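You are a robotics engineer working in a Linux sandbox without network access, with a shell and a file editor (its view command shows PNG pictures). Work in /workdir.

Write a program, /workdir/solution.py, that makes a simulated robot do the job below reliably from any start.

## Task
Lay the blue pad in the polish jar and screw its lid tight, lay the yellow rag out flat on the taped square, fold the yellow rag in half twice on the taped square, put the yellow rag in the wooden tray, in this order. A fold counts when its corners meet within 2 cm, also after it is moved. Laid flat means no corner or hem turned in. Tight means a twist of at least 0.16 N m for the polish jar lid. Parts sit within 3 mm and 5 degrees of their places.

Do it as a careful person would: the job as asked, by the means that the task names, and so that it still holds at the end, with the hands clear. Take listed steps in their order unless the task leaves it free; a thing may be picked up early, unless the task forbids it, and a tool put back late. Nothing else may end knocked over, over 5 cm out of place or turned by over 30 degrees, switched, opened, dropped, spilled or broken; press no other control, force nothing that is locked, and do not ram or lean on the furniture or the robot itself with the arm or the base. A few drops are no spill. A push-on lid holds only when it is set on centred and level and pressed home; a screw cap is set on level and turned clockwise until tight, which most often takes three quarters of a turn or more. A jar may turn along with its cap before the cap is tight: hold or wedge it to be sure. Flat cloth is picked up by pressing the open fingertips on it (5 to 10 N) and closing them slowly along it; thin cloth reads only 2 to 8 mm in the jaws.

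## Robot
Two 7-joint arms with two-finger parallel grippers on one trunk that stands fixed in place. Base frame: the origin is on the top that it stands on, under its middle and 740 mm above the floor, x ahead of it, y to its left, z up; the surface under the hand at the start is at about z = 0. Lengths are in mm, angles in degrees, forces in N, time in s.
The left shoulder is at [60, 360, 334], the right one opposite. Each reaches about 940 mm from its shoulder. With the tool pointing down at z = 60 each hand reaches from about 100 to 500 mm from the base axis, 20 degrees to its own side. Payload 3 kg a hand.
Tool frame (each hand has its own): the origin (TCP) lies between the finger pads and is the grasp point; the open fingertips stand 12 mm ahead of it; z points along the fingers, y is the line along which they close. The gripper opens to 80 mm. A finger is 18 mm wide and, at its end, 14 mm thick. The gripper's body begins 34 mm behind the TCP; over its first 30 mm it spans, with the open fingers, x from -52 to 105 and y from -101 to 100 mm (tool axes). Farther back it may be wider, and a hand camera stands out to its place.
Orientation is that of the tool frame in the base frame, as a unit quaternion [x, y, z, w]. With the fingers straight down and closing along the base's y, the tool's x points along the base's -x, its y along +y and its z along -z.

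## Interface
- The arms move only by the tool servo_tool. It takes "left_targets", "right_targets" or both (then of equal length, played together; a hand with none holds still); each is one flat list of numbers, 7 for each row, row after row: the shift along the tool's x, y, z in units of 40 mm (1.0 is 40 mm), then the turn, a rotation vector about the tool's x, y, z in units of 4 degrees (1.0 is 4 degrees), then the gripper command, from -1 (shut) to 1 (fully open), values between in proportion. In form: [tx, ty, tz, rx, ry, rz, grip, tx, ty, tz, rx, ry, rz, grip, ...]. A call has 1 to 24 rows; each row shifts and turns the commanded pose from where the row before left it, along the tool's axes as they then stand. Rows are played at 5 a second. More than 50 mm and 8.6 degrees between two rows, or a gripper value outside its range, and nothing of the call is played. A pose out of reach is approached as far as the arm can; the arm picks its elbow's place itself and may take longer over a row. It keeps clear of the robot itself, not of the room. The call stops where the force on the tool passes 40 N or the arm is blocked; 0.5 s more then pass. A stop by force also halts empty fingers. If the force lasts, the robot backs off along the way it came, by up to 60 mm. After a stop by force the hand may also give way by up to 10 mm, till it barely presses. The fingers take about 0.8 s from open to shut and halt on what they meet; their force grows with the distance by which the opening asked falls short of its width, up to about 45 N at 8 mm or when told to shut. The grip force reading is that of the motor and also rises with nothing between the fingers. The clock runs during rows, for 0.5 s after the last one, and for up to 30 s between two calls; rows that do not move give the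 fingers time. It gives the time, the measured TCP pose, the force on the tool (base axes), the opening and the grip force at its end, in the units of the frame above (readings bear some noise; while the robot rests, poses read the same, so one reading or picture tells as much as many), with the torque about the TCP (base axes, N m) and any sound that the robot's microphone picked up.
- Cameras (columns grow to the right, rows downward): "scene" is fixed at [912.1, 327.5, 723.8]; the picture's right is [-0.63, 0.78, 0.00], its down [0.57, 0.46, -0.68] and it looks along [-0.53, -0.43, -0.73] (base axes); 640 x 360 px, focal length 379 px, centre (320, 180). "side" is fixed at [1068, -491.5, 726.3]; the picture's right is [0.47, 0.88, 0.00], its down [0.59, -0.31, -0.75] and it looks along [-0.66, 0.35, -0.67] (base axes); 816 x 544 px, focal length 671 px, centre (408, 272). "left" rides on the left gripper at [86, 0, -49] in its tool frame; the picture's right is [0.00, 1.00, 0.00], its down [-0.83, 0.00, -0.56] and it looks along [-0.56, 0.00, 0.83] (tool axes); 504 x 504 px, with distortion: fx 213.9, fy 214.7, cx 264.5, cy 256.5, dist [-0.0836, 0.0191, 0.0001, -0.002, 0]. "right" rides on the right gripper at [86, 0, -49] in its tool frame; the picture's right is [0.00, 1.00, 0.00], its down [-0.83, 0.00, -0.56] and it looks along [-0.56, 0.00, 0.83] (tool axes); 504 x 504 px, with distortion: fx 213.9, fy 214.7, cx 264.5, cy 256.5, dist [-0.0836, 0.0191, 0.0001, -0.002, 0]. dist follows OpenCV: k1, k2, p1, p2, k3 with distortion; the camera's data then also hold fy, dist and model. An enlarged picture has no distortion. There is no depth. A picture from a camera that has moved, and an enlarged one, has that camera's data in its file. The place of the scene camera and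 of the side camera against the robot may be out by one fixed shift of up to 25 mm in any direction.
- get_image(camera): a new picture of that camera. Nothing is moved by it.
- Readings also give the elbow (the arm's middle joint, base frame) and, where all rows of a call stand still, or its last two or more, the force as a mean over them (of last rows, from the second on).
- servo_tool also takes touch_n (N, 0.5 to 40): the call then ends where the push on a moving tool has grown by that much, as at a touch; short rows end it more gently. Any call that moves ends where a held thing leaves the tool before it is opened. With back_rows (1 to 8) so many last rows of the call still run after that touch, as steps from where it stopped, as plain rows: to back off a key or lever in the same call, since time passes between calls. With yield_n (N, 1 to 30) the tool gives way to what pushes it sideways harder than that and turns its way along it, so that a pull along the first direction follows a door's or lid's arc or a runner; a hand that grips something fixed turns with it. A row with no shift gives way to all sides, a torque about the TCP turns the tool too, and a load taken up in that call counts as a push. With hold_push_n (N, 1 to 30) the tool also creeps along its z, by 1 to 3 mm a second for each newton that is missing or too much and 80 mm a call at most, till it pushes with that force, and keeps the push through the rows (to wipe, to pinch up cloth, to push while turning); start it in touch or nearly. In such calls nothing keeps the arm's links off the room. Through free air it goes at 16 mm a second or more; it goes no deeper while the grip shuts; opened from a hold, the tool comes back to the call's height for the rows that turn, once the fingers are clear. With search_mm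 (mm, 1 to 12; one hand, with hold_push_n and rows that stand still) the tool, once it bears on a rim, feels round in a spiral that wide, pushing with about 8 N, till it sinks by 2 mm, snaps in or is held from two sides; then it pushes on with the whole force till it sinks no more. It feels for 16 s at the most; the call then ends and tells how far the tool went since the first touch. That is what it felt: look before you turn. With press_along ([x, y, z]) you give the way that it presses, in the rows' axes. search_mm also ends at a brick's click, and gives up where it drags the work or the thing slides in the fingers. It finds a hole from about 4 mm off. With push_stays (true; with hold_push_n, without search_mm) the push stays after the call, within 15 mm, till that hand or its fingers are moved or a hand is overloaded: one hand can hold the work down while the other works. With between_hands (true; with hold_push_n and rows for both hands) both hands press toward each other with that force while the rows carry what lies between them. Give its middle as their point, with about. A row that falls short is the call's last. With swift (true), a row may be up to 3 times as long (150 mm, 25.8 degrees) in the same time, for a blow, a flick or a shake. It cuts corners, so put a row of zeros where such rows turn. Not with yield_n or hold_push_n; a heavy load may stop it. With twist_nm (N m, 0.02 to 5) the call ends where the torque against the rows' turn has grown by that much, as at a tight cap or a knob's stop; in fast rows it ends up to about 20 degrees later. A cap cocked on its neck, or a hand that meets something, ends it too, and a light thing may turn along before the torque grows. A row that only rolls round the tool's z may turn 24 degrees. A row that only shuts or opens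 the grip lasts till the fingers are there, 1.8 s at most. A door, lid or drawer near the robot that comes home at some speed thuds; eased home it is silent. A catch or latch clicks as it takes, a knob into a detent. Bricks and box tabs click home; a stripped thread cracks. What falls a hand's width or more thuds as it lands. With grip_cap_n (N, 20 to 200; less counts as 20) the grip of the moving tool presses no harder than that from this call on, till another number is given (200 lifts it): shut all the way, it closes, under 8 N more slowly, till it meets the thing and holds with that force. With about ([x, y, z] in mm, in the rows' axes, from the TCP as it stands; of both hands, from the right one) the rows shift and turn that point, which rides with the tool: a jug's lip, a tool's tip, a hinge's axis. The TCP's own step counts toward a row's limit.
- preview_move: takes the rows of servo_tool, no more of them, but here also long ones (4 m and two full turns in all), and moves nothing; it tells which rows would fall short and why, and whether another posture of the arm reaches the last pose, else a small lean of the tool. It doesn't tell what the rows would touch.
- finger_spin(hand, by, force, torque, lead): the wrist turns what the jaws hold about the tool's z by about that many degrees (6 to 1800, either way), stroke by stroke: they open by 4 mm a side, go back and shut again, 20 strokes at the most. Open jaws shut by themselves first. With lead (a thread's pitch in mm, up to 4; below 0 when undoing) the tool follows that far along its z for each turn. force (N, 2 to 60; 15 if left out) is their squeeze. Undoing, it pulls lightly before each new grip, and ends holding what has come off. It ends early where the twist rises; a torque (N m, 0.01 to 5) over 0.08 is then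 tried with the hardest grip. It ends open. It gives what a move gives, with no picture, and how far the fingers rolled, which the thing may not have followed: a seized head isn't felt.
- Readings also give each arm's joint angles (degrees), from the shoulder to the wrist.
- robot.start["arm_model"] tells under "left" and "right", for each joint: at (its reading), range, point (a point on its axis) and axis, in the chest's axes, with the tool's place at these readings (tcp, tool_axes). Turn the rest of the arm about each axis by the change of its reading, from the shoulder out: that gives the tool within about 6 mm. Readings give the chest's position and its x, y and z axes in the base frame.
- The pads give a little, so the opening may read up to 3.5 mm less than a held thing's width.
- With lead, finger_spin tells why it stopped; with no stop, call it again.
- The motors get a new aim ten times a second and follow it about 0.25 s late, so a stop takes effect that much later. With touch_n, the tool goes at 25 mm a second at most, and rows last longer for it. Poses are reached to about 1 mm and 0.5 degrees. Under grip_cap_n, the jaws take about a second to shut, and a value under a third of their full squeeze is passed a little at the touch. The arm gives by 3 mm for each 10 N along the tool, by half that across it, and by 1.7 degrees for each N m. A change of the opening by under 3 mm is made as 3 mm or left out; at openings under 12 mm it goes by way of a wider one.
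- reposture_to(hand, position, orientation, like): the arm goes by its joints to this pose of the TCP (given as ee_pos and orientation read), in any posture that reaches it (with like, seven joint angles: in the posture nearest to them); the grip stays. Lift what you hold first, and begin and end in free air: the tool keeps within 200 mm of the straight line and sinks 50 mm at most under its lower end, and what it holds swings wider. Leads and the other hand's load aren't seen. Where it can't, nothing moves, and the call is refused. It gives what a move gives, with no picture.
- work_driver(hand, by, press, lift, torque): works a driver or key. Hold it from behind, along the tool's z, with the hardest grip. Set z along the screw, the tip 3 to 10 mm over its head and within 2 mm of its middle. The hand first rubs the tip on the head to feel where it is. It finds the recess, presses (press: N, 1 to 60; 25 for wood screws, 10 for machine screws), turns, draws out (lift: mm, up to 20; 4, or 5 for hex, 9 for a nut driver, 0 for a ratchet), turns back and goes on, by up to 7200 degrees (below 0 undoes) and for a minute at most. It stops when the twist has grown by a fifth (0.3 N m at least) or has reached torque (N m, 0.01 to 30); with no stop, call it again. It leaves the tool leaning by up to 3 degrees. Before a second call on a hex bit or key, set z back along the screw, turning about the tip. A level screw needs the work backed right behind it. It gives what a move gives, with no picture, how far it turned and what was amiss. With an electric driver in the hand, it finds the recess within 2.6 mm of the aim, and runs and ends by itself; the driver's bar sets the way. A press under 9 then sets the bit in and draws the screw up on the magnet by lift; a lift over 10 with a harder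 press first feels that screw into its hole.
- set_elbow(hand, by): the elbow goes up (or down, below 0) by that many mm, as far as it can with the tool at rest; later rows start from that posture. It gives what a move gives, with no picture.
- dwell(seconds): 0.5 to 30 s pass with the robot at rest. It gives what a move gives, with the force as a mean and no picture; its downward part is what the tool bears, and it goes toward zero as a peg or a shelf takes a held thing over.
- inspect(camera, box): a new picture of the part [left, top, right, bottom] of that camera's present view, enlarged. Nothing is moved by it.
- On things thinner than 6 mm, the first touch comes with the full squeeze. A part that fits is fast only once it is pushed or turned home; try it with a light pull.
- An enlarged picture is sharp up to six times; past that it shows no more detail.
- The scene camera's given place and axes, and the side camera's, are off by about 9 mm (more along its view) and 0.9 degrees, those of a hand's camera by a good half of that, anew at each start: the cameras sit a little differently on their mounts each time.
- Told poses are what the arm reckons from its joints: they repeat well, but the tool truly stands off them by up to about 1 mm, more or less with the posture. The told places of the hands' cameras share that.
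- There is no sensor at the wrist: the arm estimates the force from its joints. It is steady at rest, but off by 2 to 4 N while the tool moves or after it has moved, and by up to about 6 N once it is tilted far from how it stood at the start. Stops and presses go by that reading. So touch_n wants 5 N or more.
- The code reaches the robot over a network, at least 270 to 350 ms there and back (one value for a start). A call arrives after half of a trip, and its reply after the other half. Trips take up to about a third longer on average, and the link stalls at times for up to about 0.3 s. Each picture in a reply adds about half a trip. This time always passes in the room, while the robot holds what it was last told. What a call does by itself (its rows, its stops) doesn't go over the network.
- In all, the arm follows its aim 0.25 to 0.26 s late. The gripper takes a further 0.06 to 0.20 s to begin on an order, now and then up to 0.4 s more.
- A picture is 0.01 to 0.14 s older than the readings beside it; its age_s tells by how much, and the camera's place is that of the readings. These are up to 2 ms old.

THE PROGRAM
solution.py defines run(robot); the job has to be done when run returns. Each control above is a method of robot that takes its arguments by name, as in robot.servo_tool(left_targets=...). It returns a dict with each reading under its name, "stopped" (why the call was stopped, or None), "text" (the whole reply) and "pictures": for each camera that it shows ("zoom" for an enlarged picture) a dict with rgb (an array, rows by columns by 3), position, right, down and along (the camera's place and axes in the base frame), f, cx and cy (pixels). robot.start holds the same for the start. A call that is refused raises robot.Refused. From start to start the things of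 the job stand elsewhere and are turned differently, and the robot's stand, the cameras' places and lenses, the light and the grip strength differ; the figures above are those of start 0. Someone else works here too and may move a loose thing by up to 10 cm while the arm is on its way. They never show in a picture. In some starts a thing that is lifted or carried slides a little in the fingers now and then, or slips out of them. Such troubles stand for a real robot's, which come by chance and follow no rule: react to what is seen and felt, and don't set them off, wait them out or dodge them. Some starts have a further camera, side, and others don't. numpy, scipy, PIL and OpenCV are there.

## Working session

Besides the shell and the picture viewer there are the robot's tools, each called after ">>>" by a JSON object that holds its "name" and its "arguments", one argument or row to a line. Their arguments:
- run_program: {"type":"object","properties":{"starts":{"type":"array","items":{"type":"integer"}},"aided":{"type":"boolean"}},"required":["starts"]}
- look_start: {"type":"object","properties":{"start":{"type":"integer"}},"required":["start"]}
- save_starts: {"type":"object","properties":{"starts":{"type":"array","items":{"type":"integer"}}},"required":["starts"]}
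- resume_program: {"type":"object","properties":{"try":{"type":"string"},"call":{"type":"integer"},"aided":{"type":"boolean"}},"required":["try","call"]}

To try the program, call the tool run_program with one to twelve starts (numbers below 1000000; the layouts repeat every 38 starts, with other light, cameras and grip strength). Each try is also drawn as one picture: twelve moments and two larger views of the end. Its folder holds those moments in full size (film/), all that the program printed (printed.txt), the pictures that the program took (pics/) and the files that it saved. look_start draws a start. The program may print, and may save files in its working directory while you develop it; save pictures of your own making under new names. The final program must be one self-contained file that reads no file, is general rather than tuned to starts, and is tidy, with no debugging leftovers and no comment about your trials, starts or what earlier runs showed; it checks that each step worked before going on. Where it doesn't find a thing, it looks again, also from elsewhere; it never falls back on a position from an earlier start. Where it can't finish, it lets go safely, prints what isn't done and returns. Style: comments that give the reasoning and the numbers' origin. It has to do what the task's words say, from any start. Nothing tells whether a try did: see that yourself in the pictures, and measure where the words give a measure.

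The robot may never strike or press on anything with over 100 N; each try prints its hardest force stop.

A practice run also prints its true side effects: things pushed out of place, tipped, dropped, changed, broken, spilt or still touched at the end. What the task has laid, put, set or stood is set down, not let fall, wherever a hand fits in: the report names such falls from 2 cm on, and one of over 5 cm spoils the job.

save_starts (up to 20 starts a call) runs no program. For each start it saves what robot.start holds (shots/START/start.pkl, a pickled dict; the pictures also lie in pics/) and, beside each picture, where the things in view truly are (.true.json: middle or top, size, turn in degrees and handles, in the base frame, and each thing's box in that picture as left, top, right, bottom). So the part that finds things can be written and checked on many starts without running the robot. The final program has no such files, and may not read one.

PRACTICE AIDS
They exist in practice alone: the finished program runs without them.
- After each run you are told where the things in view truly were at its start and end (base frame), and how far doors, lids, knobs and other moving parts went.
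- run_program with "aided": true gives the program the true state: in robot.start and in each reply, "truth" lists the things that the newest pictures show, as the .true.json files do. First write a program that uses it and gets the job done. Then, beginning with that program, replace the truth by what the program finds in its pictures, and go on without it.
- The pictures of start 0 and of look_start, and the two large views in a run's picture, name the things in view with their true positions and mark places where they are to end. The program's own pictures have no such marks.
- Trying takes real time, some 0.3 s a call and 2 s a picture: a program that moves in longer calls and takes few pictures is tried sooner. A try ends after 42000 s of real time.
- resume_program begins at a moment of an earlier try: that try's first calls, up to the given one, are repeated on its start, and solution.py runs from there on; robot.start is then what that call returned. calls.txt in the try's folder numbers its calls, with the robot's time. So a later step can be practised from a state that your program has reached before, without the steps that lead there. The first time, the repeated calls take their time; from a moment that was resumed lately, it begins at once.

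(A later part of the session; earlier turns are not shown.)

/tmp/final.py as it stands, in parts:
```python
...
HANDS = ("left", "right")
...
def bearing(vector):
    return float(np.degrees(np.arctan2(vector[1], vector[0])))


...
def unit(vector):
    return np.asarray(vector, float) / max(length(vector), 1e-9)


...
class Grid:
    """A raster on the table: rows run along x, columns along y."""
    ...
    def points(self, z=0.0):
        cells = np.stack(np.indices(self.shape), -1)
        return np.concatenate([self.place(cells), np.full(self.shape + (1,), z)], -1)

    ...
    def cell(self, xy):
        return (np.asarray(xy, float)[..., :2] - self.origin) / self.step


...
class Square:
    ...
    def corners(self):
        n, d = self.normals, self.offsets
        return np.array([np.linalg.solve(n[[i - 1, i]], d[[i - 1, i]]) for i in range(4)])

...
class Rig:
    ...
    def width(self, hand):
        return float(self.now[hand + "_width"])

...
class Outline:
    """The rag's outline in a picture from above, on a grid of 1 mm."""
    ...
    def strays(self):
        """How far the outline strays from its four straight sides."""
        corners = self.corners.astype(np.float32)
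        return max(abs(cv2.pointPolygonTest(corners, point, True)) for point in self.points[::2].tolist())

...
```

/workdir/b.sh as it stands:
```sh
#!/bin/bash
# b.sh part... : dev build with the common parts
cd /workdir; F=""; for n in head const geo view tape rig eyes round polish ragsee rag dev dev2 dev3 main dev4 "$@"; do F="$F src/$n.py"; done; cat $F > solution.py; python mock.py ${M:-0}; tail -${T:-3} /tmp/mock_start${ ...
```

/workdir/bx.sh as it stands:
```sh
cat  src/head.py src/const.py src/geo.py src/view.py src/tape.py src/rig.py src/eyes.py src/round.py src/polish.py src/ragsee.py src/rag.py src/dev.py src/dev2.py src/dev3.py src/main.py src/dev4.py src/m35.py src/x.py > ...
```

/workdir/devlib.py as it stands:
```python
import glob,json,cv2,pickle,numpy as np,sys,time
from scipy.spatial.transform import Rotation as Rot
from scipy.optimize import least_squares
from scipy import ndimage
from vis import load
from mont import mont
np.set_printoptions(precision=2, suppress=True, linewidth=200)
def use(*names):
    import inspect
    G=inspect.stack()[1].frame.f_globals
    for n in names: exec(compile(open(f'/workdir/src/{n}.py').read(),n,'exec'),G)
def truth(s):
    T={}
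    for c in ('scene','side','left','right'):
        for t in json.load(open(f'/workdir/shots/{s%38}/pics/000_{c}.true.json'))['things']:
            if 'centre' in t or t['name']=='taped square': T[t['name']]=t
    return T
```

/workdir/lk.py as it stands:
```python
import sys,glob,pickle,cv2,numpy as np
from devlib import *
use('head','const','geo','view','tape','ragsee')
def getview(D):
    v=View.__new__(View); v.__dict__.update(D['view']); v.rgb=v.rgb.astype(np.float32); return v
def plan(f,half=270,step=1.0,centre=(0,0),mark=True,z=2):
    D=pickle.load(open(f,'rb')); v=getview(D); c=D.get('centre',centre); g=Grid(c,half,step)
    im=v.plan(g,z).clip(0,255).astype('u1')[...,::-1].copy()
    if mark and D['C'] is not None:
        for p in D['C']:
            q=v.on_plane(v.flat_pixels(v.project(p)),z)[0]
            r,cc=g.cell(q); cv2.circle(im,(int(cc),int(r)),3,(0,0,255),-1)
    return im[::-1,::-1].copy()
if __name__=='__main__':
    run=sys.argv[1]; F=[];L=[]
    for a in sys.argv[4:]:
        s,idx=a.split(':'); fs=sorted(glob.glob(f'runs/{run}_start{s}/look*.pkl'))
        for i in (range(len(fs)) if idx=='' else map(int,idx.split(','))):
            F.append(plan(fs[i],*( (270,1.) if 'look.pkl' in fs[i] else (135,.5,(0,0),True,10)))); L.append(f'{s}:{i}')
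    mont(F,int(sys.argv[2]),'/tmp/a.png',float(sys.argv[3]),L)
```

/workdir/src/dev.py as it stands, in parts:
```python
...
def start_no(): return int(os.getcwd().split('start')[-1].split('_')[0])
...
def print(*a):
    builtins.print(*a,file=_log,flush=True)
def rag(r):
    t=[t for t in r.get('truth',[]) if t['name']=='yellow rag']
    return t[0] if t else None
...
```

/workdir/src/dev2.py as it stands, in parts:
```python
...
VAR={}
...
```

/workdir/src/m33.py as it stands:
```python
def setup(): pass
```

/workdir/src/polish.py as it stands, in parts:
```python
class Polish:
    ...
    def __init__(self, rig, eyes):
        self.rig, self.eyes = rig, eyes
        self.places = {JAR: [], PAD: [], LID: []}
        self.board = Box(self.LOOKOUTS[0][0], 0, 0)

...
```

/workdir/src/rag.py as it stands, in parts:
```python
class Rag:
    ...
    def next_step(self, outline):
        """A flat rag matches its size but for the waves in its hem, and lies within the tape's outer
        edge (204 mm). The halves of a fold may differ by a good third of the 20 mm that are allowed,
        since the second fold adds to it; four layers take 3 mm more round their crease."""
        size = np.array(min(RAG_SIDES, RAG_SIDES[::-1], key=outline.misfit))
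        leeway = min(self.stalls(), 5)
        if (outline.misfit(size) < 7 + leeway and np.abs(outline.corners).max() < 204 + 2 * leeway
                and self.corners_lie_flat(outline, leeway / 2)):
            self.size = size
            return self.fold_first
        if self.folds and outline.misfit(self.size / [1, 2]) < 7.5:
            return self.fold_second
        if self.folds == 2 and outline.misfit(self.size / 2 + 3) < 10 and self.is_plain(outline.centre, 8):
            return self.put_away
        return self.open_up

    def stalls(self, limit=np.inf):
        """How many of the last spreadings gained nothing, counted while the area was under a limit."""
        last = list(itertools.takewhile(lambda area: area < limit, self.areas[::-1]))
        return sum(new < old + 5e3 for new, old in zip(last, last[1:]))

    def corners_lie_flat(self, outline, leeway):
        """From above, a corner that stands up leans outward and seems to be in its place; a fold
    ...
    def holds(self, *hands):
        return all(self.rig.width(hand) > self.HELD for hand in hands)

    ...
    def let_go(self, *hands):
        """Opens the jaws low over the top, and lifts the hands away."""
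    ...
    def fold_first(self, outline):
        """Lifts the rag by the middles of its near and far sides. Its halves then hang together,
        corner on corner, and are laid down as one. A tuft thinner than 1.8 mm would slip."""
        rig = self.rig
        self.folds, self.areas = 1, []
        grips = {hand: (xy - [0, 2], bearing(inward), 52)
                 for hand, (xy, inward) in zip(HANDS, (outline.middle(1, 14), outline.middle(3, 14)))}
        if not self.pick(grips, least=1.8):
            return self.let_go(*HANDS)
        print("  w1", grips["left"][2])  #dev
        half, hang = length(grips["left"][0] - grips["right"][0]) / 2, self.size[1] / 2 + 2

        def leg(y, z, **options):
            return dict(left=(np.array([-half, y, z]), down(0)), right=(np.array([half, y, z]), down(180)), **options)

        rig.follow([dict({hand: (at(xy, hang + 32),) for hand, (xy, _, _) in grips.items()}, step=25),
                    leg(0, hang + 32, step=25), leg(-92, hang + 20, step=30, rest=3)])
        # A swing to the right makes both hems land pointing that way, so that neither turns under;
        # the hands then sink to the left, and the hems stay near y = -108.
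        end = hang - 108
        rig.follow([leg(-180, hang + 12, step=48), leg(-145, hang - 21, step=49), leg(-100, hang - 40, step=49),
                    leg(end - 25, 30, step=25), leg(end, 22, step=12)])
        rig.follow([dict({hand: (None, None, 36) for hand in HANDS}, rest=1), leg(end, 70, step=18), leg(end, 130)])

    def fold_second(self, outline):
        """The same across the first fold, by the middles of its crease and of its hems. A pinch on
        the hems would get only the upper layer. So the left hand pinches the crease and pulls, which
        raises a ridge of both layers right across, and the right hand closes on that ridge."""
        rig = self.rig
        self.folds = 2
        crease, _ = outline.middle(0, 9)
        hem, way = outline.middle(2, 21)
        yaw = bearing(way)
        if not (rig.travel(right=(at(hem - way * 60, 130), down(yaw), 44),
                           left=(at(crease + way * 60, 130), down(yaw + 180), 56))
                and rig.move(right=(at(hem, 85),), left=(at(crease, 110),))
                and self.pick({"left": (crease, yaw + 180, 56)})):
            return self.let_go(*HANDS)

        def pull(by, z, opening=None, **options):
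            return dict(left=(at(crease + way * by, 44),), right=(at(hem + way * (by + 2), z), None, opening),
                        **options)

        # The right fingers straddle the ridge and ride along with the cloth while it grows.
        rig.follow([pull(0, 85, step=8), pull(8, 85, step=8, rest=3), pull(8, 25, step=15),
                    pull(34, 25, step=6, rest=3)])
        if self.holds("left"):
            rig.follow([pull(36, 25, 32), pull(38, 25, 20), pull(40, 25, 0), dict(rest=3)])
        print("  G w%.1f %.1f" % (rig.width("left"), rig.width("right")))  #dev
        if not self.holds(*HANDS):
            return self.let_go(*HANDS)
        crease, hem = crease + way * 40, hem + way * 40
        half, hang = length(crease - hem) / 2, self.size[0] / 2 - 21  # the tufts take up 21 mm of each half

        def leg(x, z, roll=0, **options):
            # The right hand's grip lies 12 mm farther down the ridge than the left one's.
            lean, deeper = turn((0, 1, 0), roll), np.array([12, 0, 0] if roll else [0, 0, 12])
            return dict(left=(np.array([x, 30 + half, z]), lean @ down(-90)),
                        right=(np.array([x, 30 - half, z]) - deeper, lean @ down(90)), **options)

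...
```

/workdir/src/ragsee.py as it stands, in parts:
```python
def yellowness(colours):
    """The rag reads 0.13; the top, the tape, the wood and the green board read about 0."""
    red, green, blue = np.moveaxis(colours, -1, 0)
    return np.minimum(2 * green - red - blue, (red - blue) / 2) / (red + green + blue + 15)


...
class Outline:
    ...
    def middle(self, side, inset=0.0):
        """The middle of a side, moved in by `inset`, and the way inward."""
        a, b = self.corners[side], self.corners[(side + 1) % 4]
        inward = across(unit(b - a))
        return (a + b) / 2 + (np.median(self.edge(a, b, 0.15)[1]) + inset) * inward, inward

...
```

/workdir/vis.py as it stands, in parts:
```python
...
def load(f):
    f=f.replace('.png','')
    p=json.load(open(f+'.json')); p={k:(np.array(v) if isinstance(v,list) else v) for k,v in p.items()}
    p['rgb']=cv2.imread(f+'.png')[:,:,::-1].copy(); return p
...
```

View /tmp/a.png

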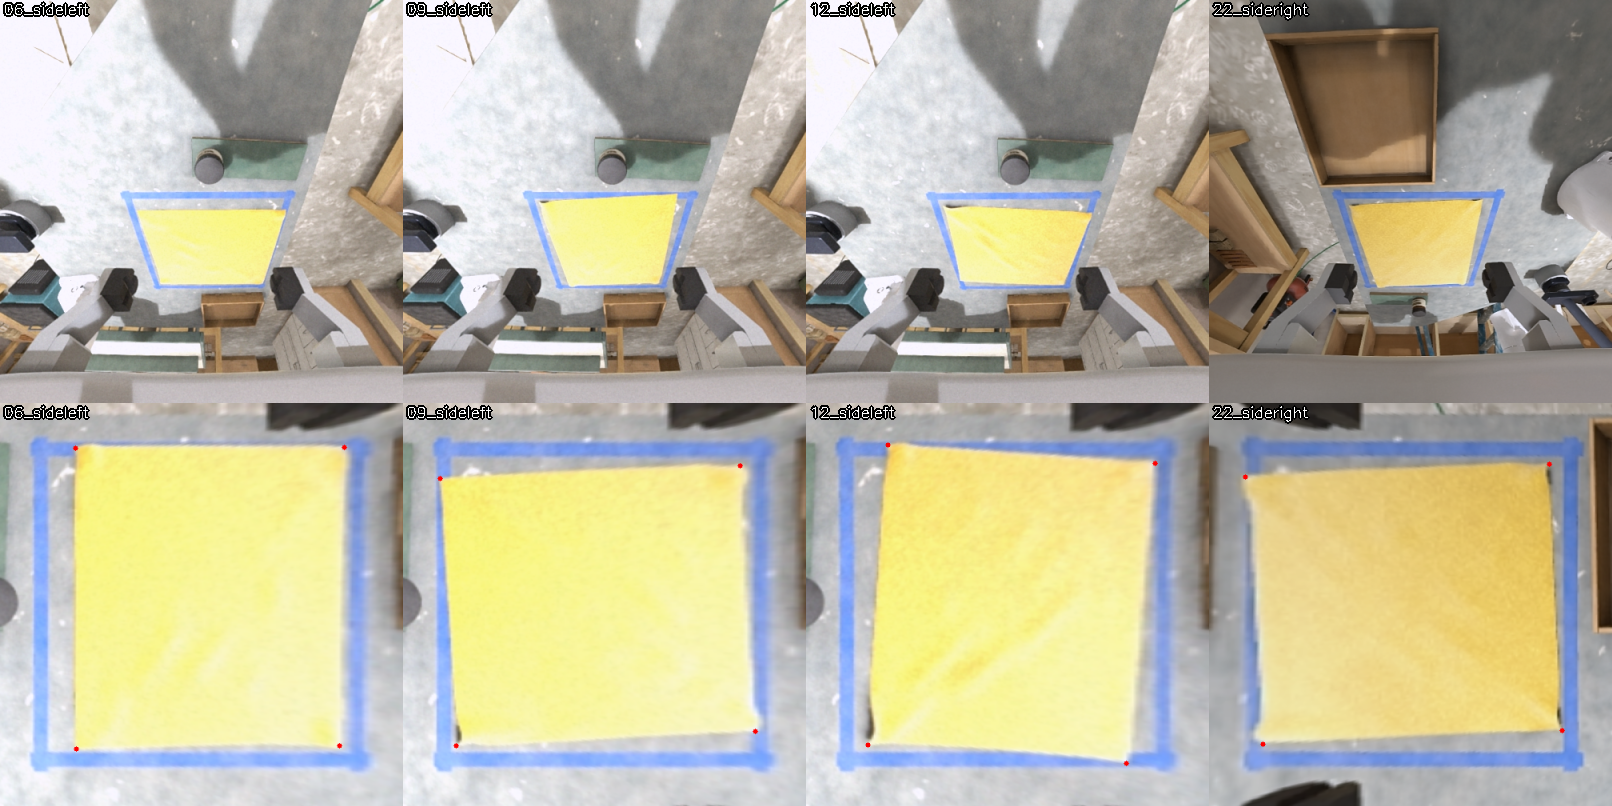

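```bash
cd /workdir && cat > t_yel.py <<'EOF'
from lk import *
from scipy import ndimage
def Y(c,cap):
    r,g,b=np.moveaxis(c,-1,0); return np.minimum(2*g-r-b,(r-b)/2)/(np.minimum(r+g+b,cap)+15)
for run in ('042','048','049'):
  for d in sorted(glob.glob(f'runs/{run}_start*')):
    for tag in ('sideleft','sideright'):
        fs=sorted(glob.glob(f'{d}/look*_{tag}.pkl'))
        if not fs: continue
        D=pickle.load(open(fs[0],'rb')); v=getview(D); g=Grid((0,0),260); P=v.plan(g,2)
        if D['C'] is None: continue
        m=np.zeros(g.shape,'u1'); cv2.fillPoly(m,[g.cell(D['C'])[:,::-1].round().astype('i4')],1)
        ins=ndimage.binary_erosion(m,iterations=12); out=ndimage.binary_dilation(m,iterations=60)&~ndimage.binary_dilation(m,iterations=16)
        s='%s %s rgb%s'%(d[5:],tag[4],P[ins].mean(0).round().astype(int))
        for cap in (999,450,380):
            y=cv2.GaussianBlur(Y(P,cap),(0,0),1); s+=' | %.3f %.3f %.3f bg %.3f'%(*np.percentile(y[ins],[1,50,99]),np.percentile(y[out],99.9))
        print(s)
EOF
python t_yel.py
```

```text
042_start101 l rgb[238 208 115] | 0.070 0.102 0.135 bg 0.013 | 0.091 0.126 0.157 bg 0.013 | 0.107 0.149 0.184 bg 0.013
042_start101 r rgb[234 206 119] | 0.063 0.097 0.135 bg 0.021 | 0.085 0.120 0.154 bg 0.021 | 0.100 0.141 0.181 bg 0.021
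042_start102 l rgb[240 207 117] | 0.062 0.099 0.129 bg 0.022 | 0.078 0.123 0.156 bg 0.022 | 0.091 0.144 0.184 bg 0.022
042_start102 r rgb[249 218 126] | 0.062 0.096 0.128 bg 0.014 | 0.089 0.126 0.160 bg 0.014 | 0.105 0.148 0.189 bg 0.014
042_start103 l rgb[254 223 126] | 0.070 0.099 0.131 bg 0.009 | 0.094 0.131 0.164 bg 0.009 | 0.110 0.155 0.193 bg 0.009
042_start103 r rgb[230 200 117] | 0.062 0.094 0.128 bg 0.017 | 0.080 0.113 0.144 bg 0.017 | 0.095 0.133 0.169 bg 0.017
042_start104 l rgb[251 216 120] | 0.066 0.101 0.131 bg 0.015 | 0.086 0.130 0.163 bg 0.015 | 0.101 0.153 0.192 bg 0.015
042_start104 r rgb[243 211 121] | 0.063 0.098 0.132 bg 0.034 | 0.085 0.123 0.158 bg 0.034 | 0.100 0.144 0.186 bg 0.034
042_start105 l rgb[207 176  98] | 0.062 0.095 0.129 bg 0.009 | 0.066 0.102 0.134 bg 0.009 | 0.078 0.120 0.158 bg 0.009
042_start105 r rgb[241 207 117] | 0.063 0.098 0.128 bg 0.022 | 0.085 0.122 0.153 bg 0.022 | 0.099 0.143 0.180 bg 0.022
042_start106 l rgb[241 206 115] | 0.064 0.098 0.128 bg 0.012 | 0.080 0.121 0.154 bg 0.012 | 0.094 0.142 0.181 bg 0.012
042_start106 r rgb[250 237 138] | 0.047 0.086 0.127 bg 0.033 | 0.071 0.119 0.159 bg 0.033 | 0.083 0.140 0.188 bg 0.033
042_start107 l rgb[243 214 128] | 0.064 0.093 0.128 bg 0.008 | 0.085 0.119 0.155 bg 0.008 | 0.101 0.140 0.182 bg 0.008
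042_start107 r rgb[244 218 133] | 0.058 0.089 0.125 bg 0.008 | 0.082 0.118 0.150 bg 0.008 | 0.097 0.139 0.176 bg 0.008
042_start108 l rgb[219 193 110] | 0.071 0.099 0.131 bg 0.016 | 0.085 0.115 0.140 bg 0.016 | 0.100 0.135 0.164 bg 0.016
042_start108 r rgb[237 222 137] | 0.036 0.083 0.125 bg 0.007 | 0.052 0.109 0.148 bg 0.007 | 0.062 0.128 0.174 bg 0.007
042_start110 l rgb[255 230 131] | 0.062 0.098 0.131 bg 0.015 | 0.091 0.133 0.165 bg 0.015 | 0.107 0.156 0.194 bg 0.015
042_start110 r rgb[254 229 136] | 0.057 0.089 0.128 bg 0.025 | 0.085 0.122 0.163 bg 0.025 | 0.100 0.144 0.192 bg 0.025
042_start111 l rgb[229 199 112] | 0.068 0.102 0.133 bg 0.005 | 0.085 0.121 0.146 bg 0.005 | 0.100 0.142 0.172 bg 0.006
042_start111 r rgb[235 205 118] | 0.064 0.097 0.130 bg 0.033 | 0.084 0.119 0.150 bg 0.033 | 0.099 0.140 0.176 bg 0.033
048_start112 l rgb[253 245 145] | 0.054 0.083 0.110 bg 0.016 | 0.081 0.117 0.147 bg 0.016 | 0.095 0.138 0.173 bg 0.016
048_start112 r rgb[255 248 156] | 0.037 0.072 0.112 bg 0.012 | 0.057 0.105 0.151 bg 0.015 | 0.068 0.123 0.178 bg 0.016
048_start113 l rgb[249 213 117] | 0.063 0.097 0.130 bg 0.016 | 0.079 0.124 0.163 bg 0.016 | 0.093 0.146 0.192 bg 0.016
048_start113 r rgb[252 220 124] | 0.067 0.099 0.128 bg 0.017 | 0.095 0.128 0.161 bg 0.017 | 0.112 0.151 0.190 bg 0.017
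048_start115 l rgb[242 206 118] | 0.052 0.091 0.121 bg 0.010 | 0.069 0.113 0.148 bg 0.010 | 0.082 0.133 0.174 bg 0.010
048_start115 r rgb[240 207 120] | 0.064 0.091 0.132 bg 0.016 | 0.083 0.115 0.154 bg 0.016 | 0.098 0.135 0.181 bg 0.016
048_start116 l rgb[209 182 104] | 0.067 0.096 0.134 bg 0.020 | 0.075 0.105 0.136 bg 0.020 | 0.088 0.124 0.160 bg 0.020
048_start116 r rgb[200 175  99] | 0.061 0.102 0.131 bg 0.026 | 0.072 0.107 0.131 bg 0.026 | 0.084 0.125 0.150 bg 0.026
048_start117 l rgb[240 221 125] | 0.063 0.098 0.131 bg 0.022 | 0.088 0.126 0.157 bg 0.022 | 0.104 0.148 0.185 bg 0.022
048_start117 r rgb[211 186 108] | 0.061 0.096 0.132 bg 0.014 | 0.074 0.108 0.134 bg 0.014 | 0.088 0.128 0.157 bg 0.014
048_start118 l rgb[212 185 108] | 0.068 0.093 0.124 bg 0.025 | 0.075 0.105 0.133 bg 0.025 | 0.088 0.123 0.156 bg 0.025
048_start118 r rgb[231 201 117] | 0.063 0.096 0.127 bg 0.025 | 0.085 0.115 0.143 bg 0.025 | 0.100 0.136 0.169 bg 0.025
048_start119 l rgb[252 224 130] | 0.066 0.095 0.128 bg 0.006 | 0.092 0.128 0.161 bg 0.006 | 0.108 0.150 0.190 bg 0.006
048_start119 r rgb[254 228 134] | 0.054 0.094 0.124 bg 0.010 | 0.082 0.127 0.158 bg 0.011 | 0.096 0.150 0.186 bg 0.012
048_start120 l rgb[234 213 136] | 0.051 0.080 0.114 bg 0.013 | 0.071 0.103 0.136 bg 0.013 | 0.084 0.121 0.160 bg 0.013
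048_start120 r rgb[236 227 141] | 0.036 0.078 0.126 bg 0.015 | 0.053 0.103 0.149 bg 0.015 | 0.062 0.121 0.176 bg 0.015
048_start123 l rgb[229 191 105] | 0.059 0.087 0.121 bg 0.011 | 0.071 0.101 0.139 bg 0.011 | 0.084 0.119 0.164 bg 0.011
048_start123 r rgb[252 220 126] | 0.062 0.095 0.126 bg 0.029 | 0.087 0.123 0.160 bg 0.029 | 0.102 0.145 0.189 bg 0.029
048_start125 l rgb[226 194 109] | 0.066 0.096 0.127 bg 0.019 | 0.079 0.112 0.146 bg 0.019 | 0.093 0.132 0.172 bg 0.019
048_start125 r rgb[247 233 134] | 0.048 0.089 0.126 bg 0.027 | 0.071 0.121 0.157 bg 0.027 | 0.084 0.143 0.184 bg 0.027
049_start121 l rgb[249 221 133] | 0.064 0.091 0.121 bg 0.016 | 0.088 0.121 0.149 bg 0.016 | 0.103 0.142 0.176 bg 0.016
049_start121 r rgb[231 211 123] | 0.052 0.091 0.135 bg 0.014 | 0.073 0.114 0.151 bg 0.014 | 0.086 0.134 0.177 bg 0.014
049_start122 l rgb[253 224 135] | 0.059 0.085 0.116 bg 0.015 | 0.080 0.114 0.150 bg 0.015 | 0.094 0.135 0.177 bg 0.015
049_start122 r rgb[247 242 146] | 0.037 0.076 0.129 bg 0.018 | 0.056 0.107 0.160 bg 0.018 | 0.065 0.126 0.188 bg 0.019
049_start124 l rgb[228 194 107] | 0.066 0.096 0.130 bg 0.012 | 0.078 0.113 0.147 bg 0.012 | 0.091 0.133 0.173 bg 0.012
049_start124 r rgb[216 186 105] | 0.067 0.098 0.129 bg 0.019 | 0.080 0.110 0.140 bg 0.019 | 0.094 0.129 0.165 bg 0.019
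049_start127 l rgb[243 210 120] | 0.066 0.095 0.127 bg 0.016 | 0.084 0.121 0.155 bg 0.016 | 0.099 0.142 0.183 bg 0.016
049_start127 r rgb[252 222 126] | 0.057 0.099 0.128 bg 0.024 | 0.085 0.129 0.160 bg 0.024 | 0.100 0.152 0.188 bg 0.024
049_start128 l rgb[243 212 123] | 0.066 0.097 0.127 bg 0.006 | 0.087 0.124 0.152 bg 0.006 | 0.103 0.146 0.179 bg 0.006
049_start128 r rgb[223 198 117] | 0.060 0.093 0.129 bg 0.020 | 0.080 0.112 0.140 bg 0.020 | 0.094 0.131 0.165 bg 0.021
049_start129 l rgb[253 222 128] | 0.067 0.097 0.128 bg 0.009 | 0.092 0.129 0.160 bg 0.009 | 0.109 0.152 0.189 bg 0.009
049_start129 r rgb[253 226 134] | 0.053 0.092 0.128 bg 0.007 | 0.077 0.125 0.161 bg 0.007 | 0.091 0.147 0.190 bg 0.007
049_start130 l rgb[255 235 141] | 0.062 0.088 0.122 bg 0.009 | 0.091 0.122 0.159 bg 0.009 | 0.107 0.144 0.187 bg 0.009
049_start130 r rgb[238 211 125] | 0.057 0.095 0.127 bg 0.027 | 0.080 0.121 0.146 bg 0.027 | 0.094 0.142 0.172 bg 0.027
049_start131 l rgb[251 217 126] | 0.056 0.091 0.121 bg 0.014 | 0.073 0.119 0.154 bg 0.014 | 0.086 0.140 0.182 bg 0.014
049_start131 r rgb[244 211 121] | 0.067 0.096 0.128 bg 0.029 | 0.091 0.120 0.154 bg 0.029 | 0.107 0.141 0.182 bg 0.029
049_start132 l rgb[249 246 157] | 0.040 0.071 0.097 bg 0.021 | 0.061 0.102 0.131 bg 0.021 | 0.071 0.120 0.155 bg 0.021
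049_start132 r rgb[234 207 122] | 0.056 0.096 0.131 bg 0.022 | 0.079 0.119 0.147 bg 0.022 | 0.093 0.140 0.173 bg 0.022
049_start133 l rgb[229 195 112] | 0.056 0.086 0.120 bg 0.010 | 0.067 0.103 0.140 bg 0.010 | 0.079 0.121 0.165 bg 0.010
049_start133 r rgb[255 232 132] | 0.058 0.095 0.128 bg 0.013 | 0.086 0.129 0.162 bg 0.013 | 0.101 0.152 0.191 bg 0.013
049_start134 l rgb[223 193 110] | 0.066 0.096 0.125 bg 0.011 | 0.078 0.111 0.142 bg 0.011 | 0.092 0.131 0.167 bg 0.011
049_start134 r rgb[243 212 120] | 0.059 0.098 0.130 bg 0.021 | 0.085 0.125 0.156 bg 0.021 | 0.100 0.147 0.183 bg 0.021
049_start135 l rgb[253 218 123] | 0.063 0.096 0.127 bg 0.003 | 0.081 0.124 0.161 bg 0.003 | 0.095 0.146 0.190 bg 0.003
049_start135 r rgb[254 226 132] | 0.063 0.093 0.124 bg 0.013 | 0.091 0.125 0.159 bg 0.013 | 0.107 0.147 0.187 bg 0.013
```

```bash
cd /workdir && cat > t_yel2.py <<'EOF'
from lk import *
import lk,devlib
from scipy import ndimage
def mk(cap):
    def Y(c):
        r,g,b=np.moveaxis(c,-1,0); return np.minimum(2*g-r-b,(r-b)/2)/(np.minimum(r+g+b,cap)+15)
    return Y
G=Outline.__init__.__globals__
for run in ('048','049'):
  for d in sorted(glob.glob(f'runs/{run}_start*')):
    fs=sorted(glob.glob(f'{d}/look*.pkl'))
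    for i,f in enumerate(fs):
        if not f.endswith('sideleft.pkl'): continue
        Ds=[pickle.load(open(x,'rb')) for x in fs[i-1:i+2]]; V=[getview(D) for D in Ds]; g=Grid((0,0),330)
        s=d[5:]
        for cap in (999,450):
            G['yellowness']=mk(cap); o=Outline(V[0],g); ex=[]
            for v,cs in zip(V[1:],o.corners.reshape(2,2,2)):
                P=Outline(v,g).points
                for c in cs:
                    u=unit(np.sign(c-o.centre)); ex.append(max((o.points@u).max()-(P@u).max()-6.5,np.linalg.norm(P-c,axis=1).min()-11))
            s+=' | %s s%.1f A%.1f ex%s'%(o.sides.round(1),o.strays(),o.area/1e3,np.round(ex).astype(int))
        C=Ds[0]['C']; print(s,'z',[int(C[np.linalg.norm(C[:,:2]-c,axis=1).argmin(),2]) for c in o.corners],'min %.3f'%np.percentile(cv2.GaussianBlur(mk(450)(V[0].plan(g,2)),(0,0),1)[ndimage.binary_erosion(o.mask,iterations=6)],1))
EOF
python t_yel2.py
```

```text
048_start112 | [371.  333.7 370.6 331.7] s5.5 A124.2 ex[-4 -5 -7 -7] | [372.2 335.  371.5 331.2] s6.0 A124.7 ex[-5 -5 -7 -8] z [3, 3, 1, 1] min 0.109
048_start113 | [334.4 372.5 335.7 369.6] s4.1 A125.1 ex[-6 -6 -4 -4] | [334.9 372.8 335.8 369.5] s4.1 A125.2 ex[-6 -6 -5 -4] z [1, 1, 3, 1] min 0.105
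048_start115 | [336.2 366.3 334.5 372.5] s5.9 A124.5 ex[-6 -6 -2 -3] | [336.2 366.3 334.5 372.5] s5.9 A124.5 ex[-6 -7 -5 -3] z [2, 2, 1, 1] min 0.103
048_start116 | [366.9 327.1 371.1 330.8] s5.8 A122.1 ex[-4  1 -4 -6] | [367.5 328.  371.9 330.4] s5.3 A122.4 ex[-4 -1 -4 -6] z [1, 7, 3, 1] min 0.123
048_start116 | [334.6 368.  333.4 369.4] s5.4 A123.8 ex[-8 -7 -6 -3] | [334.6 368.2 333.9 369.4] s5.4 A123.9 ex[-8 -7 -6 -3] z [3, 1, 1, 1] min 0.121
048_start117 | [334.6 368.1 334.6 368.8] s6.2 A124.0 ex[-5 -6 -5 -4] | [335.4 369.3 334.4 367.5] s6.1 A124.2 ex[-6 -6 -6 -4] z [3, 2, 1, 1] min 0.123
048_start117 | [332.9 369.6 333.3 370.8] s3.5 A124.2 ex[-2 -3  2 -2] | [333.6 370.4 333.4 370.3] s3.5 A124.3 ex[-2 -4  1 -2] z [18, 9, 9, 9] min 0.121
048_start117 | [334.7 368.5 330.9 372.2] s6.0 A124.2 ex[-4 -2  1 -3] | [335.7 369.3 330.8 371.8] s6.0 A124.4 ex[-4 -3  0 -3] z [17, 7, 9, 9] min 0.124
048_start118 | [377.6 334.8 369.6 335.4] s3.5 A125.9 ex[-6 -1 -2 -6] | [378.  335.3 370.  335.2] s3.4 A126.1 ex[-6 -2 -4 -6] z [1, 3, 2, 2] min 0.112
048_start119 | [369.3 330.5 372.7 335.2] s5.8 A124.3 ex[-4 -6  0 -2] | [369.7 330.8 373.  335. ] s5.6 A124.4 ex[-5 -6 -2 -3] z [2, 2, 4, 1] min 0.112
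048_start119 | [371.7 329.  371.7 334.6] s5.4 A124.2 ex[-4  0 -2 -5] | [371.9 330.6 372.8 333.8] s5.3 A124.5 ex[-5 -3 -4 -5] z [1, 5, 2, 5] min 0.110
048_start120 | [332.8 366.4 331.8 372.3] s4.9 A123.6 ex[-4 -7 -2 -6] | [333.9 367.3 332.3 372. ] s4.2 A124.0 ex[-5 -7 -3 -6] z [0, 0, 7, 0] min 0.112
048_start123 | [330.3 369.8 337.  368.9] s5.7 A124.1 ex[-7 -5 -5 -4] | [332.7 370.6 336.6 368.9] s5.7 A124.4 ex[-7 -5 -6 -5] z [1, 1, 4, 1] min 0.100
048_start125 | [369.5 329.4 371.8 335.3] s5.7 A124.1 ex[-4 -2 -2 -5] | [369.7 330.2 372.3 335. ] s5.6 A124.3 ex[-4 -2 -2 -5] z [1, 4, 3, 1] min 0.110
049_start121 | [377.5 333.7 364.5 333.4] s5.7 A124.4 ex[-2 -4 -4 -8] | [378.6 334.7 365.1 333. ] s5.4 A124.8 ex[-3 -5 -4 -8] z [0, 0, 0, 0] min 0.124
049_start122 | [372.4 329.3 366.  333.7] s6.0 A123.1 ex[-2 -2 -6 -7] | [374.1 330.7 366.9 333.2] s5.9 A123.7 ex[-2 -4 -7 -6] z [1, 3, 1, 1] min 0.117
049_start124 | [370.2 328.7 365.2 331.5] s6.3 A122.1 ex[-3 -2 -5 -6] | [371.1 329.1 364.8 331.4] s6.4 A122.2 ex[-4 -2 -5 -6] z [1, 6, 1, 1] min 0.120
049_start127 | [371.9 330.3 370.8 332.8] s3.3 A123.9 ex[-7 -6 -8 -4] | [372.1 330.8 371.5 332.5] s3.1 A124.2 ex[-7 -6 -9 -4] z [1, 1, 1, 1] min 0.114
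049_start128 | [333.1 370.1 336.8 371.2] s5.6 A124.9 ex[-3 -6 -6 -3] | [333.7 370.8 337.4 370.9] s5.6 A125.2 ex[-4 -6 -6 -3] z [9, 3, 1, 1] min 0.123
049_start129 | [335.1 368.1 333.8 367.4] s5.2 A123.7 ex[-7 -7 -5 -3] | [335.9 369.2 334.8 367. ] s5.1 A124.1 ex[-7 -7 -6 -4] z [1, 4, 1, 1] min 0.119
049_start130 | [370.6 327.4 365.5 332.7] s5.0 A122.2 ex[-3  3 -6 -7] | [371.  327.4 365.3 332.7] s5.0 A122.3 ex[-4  1 -7 -8] z [1, 9, 2, 1] min 0.109
049_start130 | [333.4 370.  333.9 372.5] s2.6 A124.5 ex[-5 -5 -9 -9] | [333.8 370.7 334.1 372.3] s2.7 A124.7 ex[-6 -6 -9 -9] z [1, 1, 1, 1] min 0.110
049_start131 | [374.9 330.3 368.4 333.6] s5.4 A124.3 ex[-4 -7 -2 -7] | [375.6 330.4 368.3 333.5] s5.4 A124.4 ex[-4 -7 -3 -7] z [1, 1, 7, 2] min 0.102
049_start132 | [375.6 332.3 367.9 335.5] s6.8 A124.8 ex[ -7  51 -10  -3] | [375.7 332.3 369.5 335.5] s5.5 A125.0 ex[ -8  -7 -11  -3] z [1, 2, 1, 1] min 0.115
049_start132 | [336.6 369.3 333.5 372.9] s5.2 A124.9 ex[-7 46 -5 -2] | [337.7 369.9 334.  372.8] s4.9 A125.2 ex[-8  0 -6 -3] z [1, 1, 1, 1] min 0.118
049_start132 | [369.8 330.5 369.9 336.9] s6.1 A124.2 ex[-6 10 -6 -7] | [370.1 330.9 370.3 336.7] s6.0 A124.3 ex[-7  6 -7 -7] z [1, 8, 1, 1] min 0.116
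049_start132 | [332.3 368.7 336.  371.4] s5.3 A124.7 ex[-6 65 -3 -6] | [333.8 369.1 335.6 371.3] s5.3 A124.9 ex[-7  1 -4 -6] z [1, 1, 6, 1] min 0.117
049_start132 | [374.7 330.4 373.4 337.3] s6.4 A125.7 ex[-6 25 -9 -2] | [375.1 331.7 374.7 337.2] s5.1 A126.0 ex[-8 -6 -9 -1] z [1, 1, 1, 6] min 0.119
049_start132 | [335.6 371.  334.6 373. ] s4.9 A125.2 ex[-5 -2 -6 -1] | [336.5 371.6 335.1 372.8] s4.9 A125.5 ex[-6 -1 -7 -2] z [4, 1, 1, 1] min 0.117
049_start133 | [375.7 329.5 364.5 330.7] s7.7 A122.6 ex[ -2  -4 -11  -9] | [377.1 330.4 365.4 330.4] s7.6 A123.1 ex[ -3  -4 -10  -9] z [1, 1, 1, 1] min 0.112
049_start134 | [371.  333.4 368.6 332. ] s4.4 A123.8 ex[-2 -6 -9 -6] | [371.7 334.1 369.1 331.7] s4.5 A124.0 ex[-2 -6 -9 -7] z [1, 1, 1, 1] min 0.117
049_start135 | [330.1 366.5 338.5 368.1] s6.6 A123.1 ex[-6 -7 -4 -4] | [330.8 368.4 338.8 366.5] s7.0 A123.4 ex[-6 -5 -5 -4] z [1, 1, 1, 1] min 0.113
049_start135 | [369.1 330.8 371.9 335.7] s3.7 A124.2 ex[-4 -4 -2 -8] | [370.2 331.6 372.8 335.3] s3.5 A124.6 ex[-4 -5 -2 -8] z [4, 1, 9, 3] min 0.113
```

```bash
cd /workdir && python - <<'EOF'
def rep(a,b):
    global s
    assert s.count(a)==1,(s.count(a),a)
    s=s.replace(a,b)
p='src/ragsee.py'; s=open(p).read()
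rep('''    """The rag reads 0.13; the top, the tape, the wood and the green board read about 0."""
    red, green, blue = np.moveaxis(colours, -1, 0)
    return np.minimum(2 * green - red - blue, (red - blue) / 2) / (red + green + blue + 15)''',
'''    """The rag reads 0.14; the top, the tape, the wood and the green board read about 0. Bright
    light washes the yellow out, so the brightness counts only up to 150 a channel."""
    red, green, blue = np.moveaxis(colours, -1, 0)
    return np.minimum(2 * green - red - blue, (red - blue) / 2) / (np.minimum(red + green + blue, 450) + 15)''')
open(p,'w').write(s)
p='src/rag.py'; s=open(p).read()
rep('''                and self.corners_lie_flat(outline, leeway / 2)):''','''                and (self.stalls() > 7 or self.corners_lie_flat(outline, leeway / 2))):''')
rep('''        grips = {hand: (xy - [0, 2], bearing(inward), 52)''','''        grips = {hand: (xy - [0, VAR["s1"][int(self.size[0] > self.size[1])]], bearing(inward), 52)''')
rep('''        crease, _ = outline.middle(0, 9)
        hem, way = outline.middle(2, 21)
''','''        crease, _ = outline.middle(0, 9)
        hem, way = outline.middle(2, 21)
        crease, hem = crease - [VAR["s2"], 0], hem - [VAR["s2"], 0]
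''')
rep('''        if not self.holds(*HANDS):
            return self.let_go(*HANDS)
        crease, hem = crease + way * 40''','''        if not self.holds(*HANDS) or rig.width("right") > 9:  # the ridge reads 4 to 6 mm, a bunch 12
            return self.let_go(*HANDS)
        crease, hem = crease + way * 40''')
open(p,'w').write(s)
open('src/m36.py','w').write('''def setup():
    n=start_no(); VAR.update(s1=(2.5,4),s2=(3,5)[n%2])
VAR.update(s1=(2.5,4),s2=3,tmax=750)
''')
EOF
grep -n "yellowness" src/{ragsee,round,rag,polish}.py; ./b.sh m36
```

```text
src/ragsee.py:1:def yellowness(colours):
src/ragsee.py:10:    return np.clip((-blueness(colours) - 0.08) / 0.08, 0, 1) * (yellowness(colours) < 0.06)
src/ragsee.py:20:        yellow = cv2.GaussianBlur(yellowness(view.plan(grid, z)), (0, 0), 1.0)
src/ragsee.py:90:    rag = ndimage.binary_fill_holes(cv2.GaussianBlur(yellowness(plan), (0, 0), 2) > 0.06)
mock ok 195 calls 509 s
  taut 396 F0 w5.0 5.0 > 5.0 5.0
SEEN t507 [332,364,332,364] s1 A121.8 | H far[0,-5] near[0,-5] top 62
END
```

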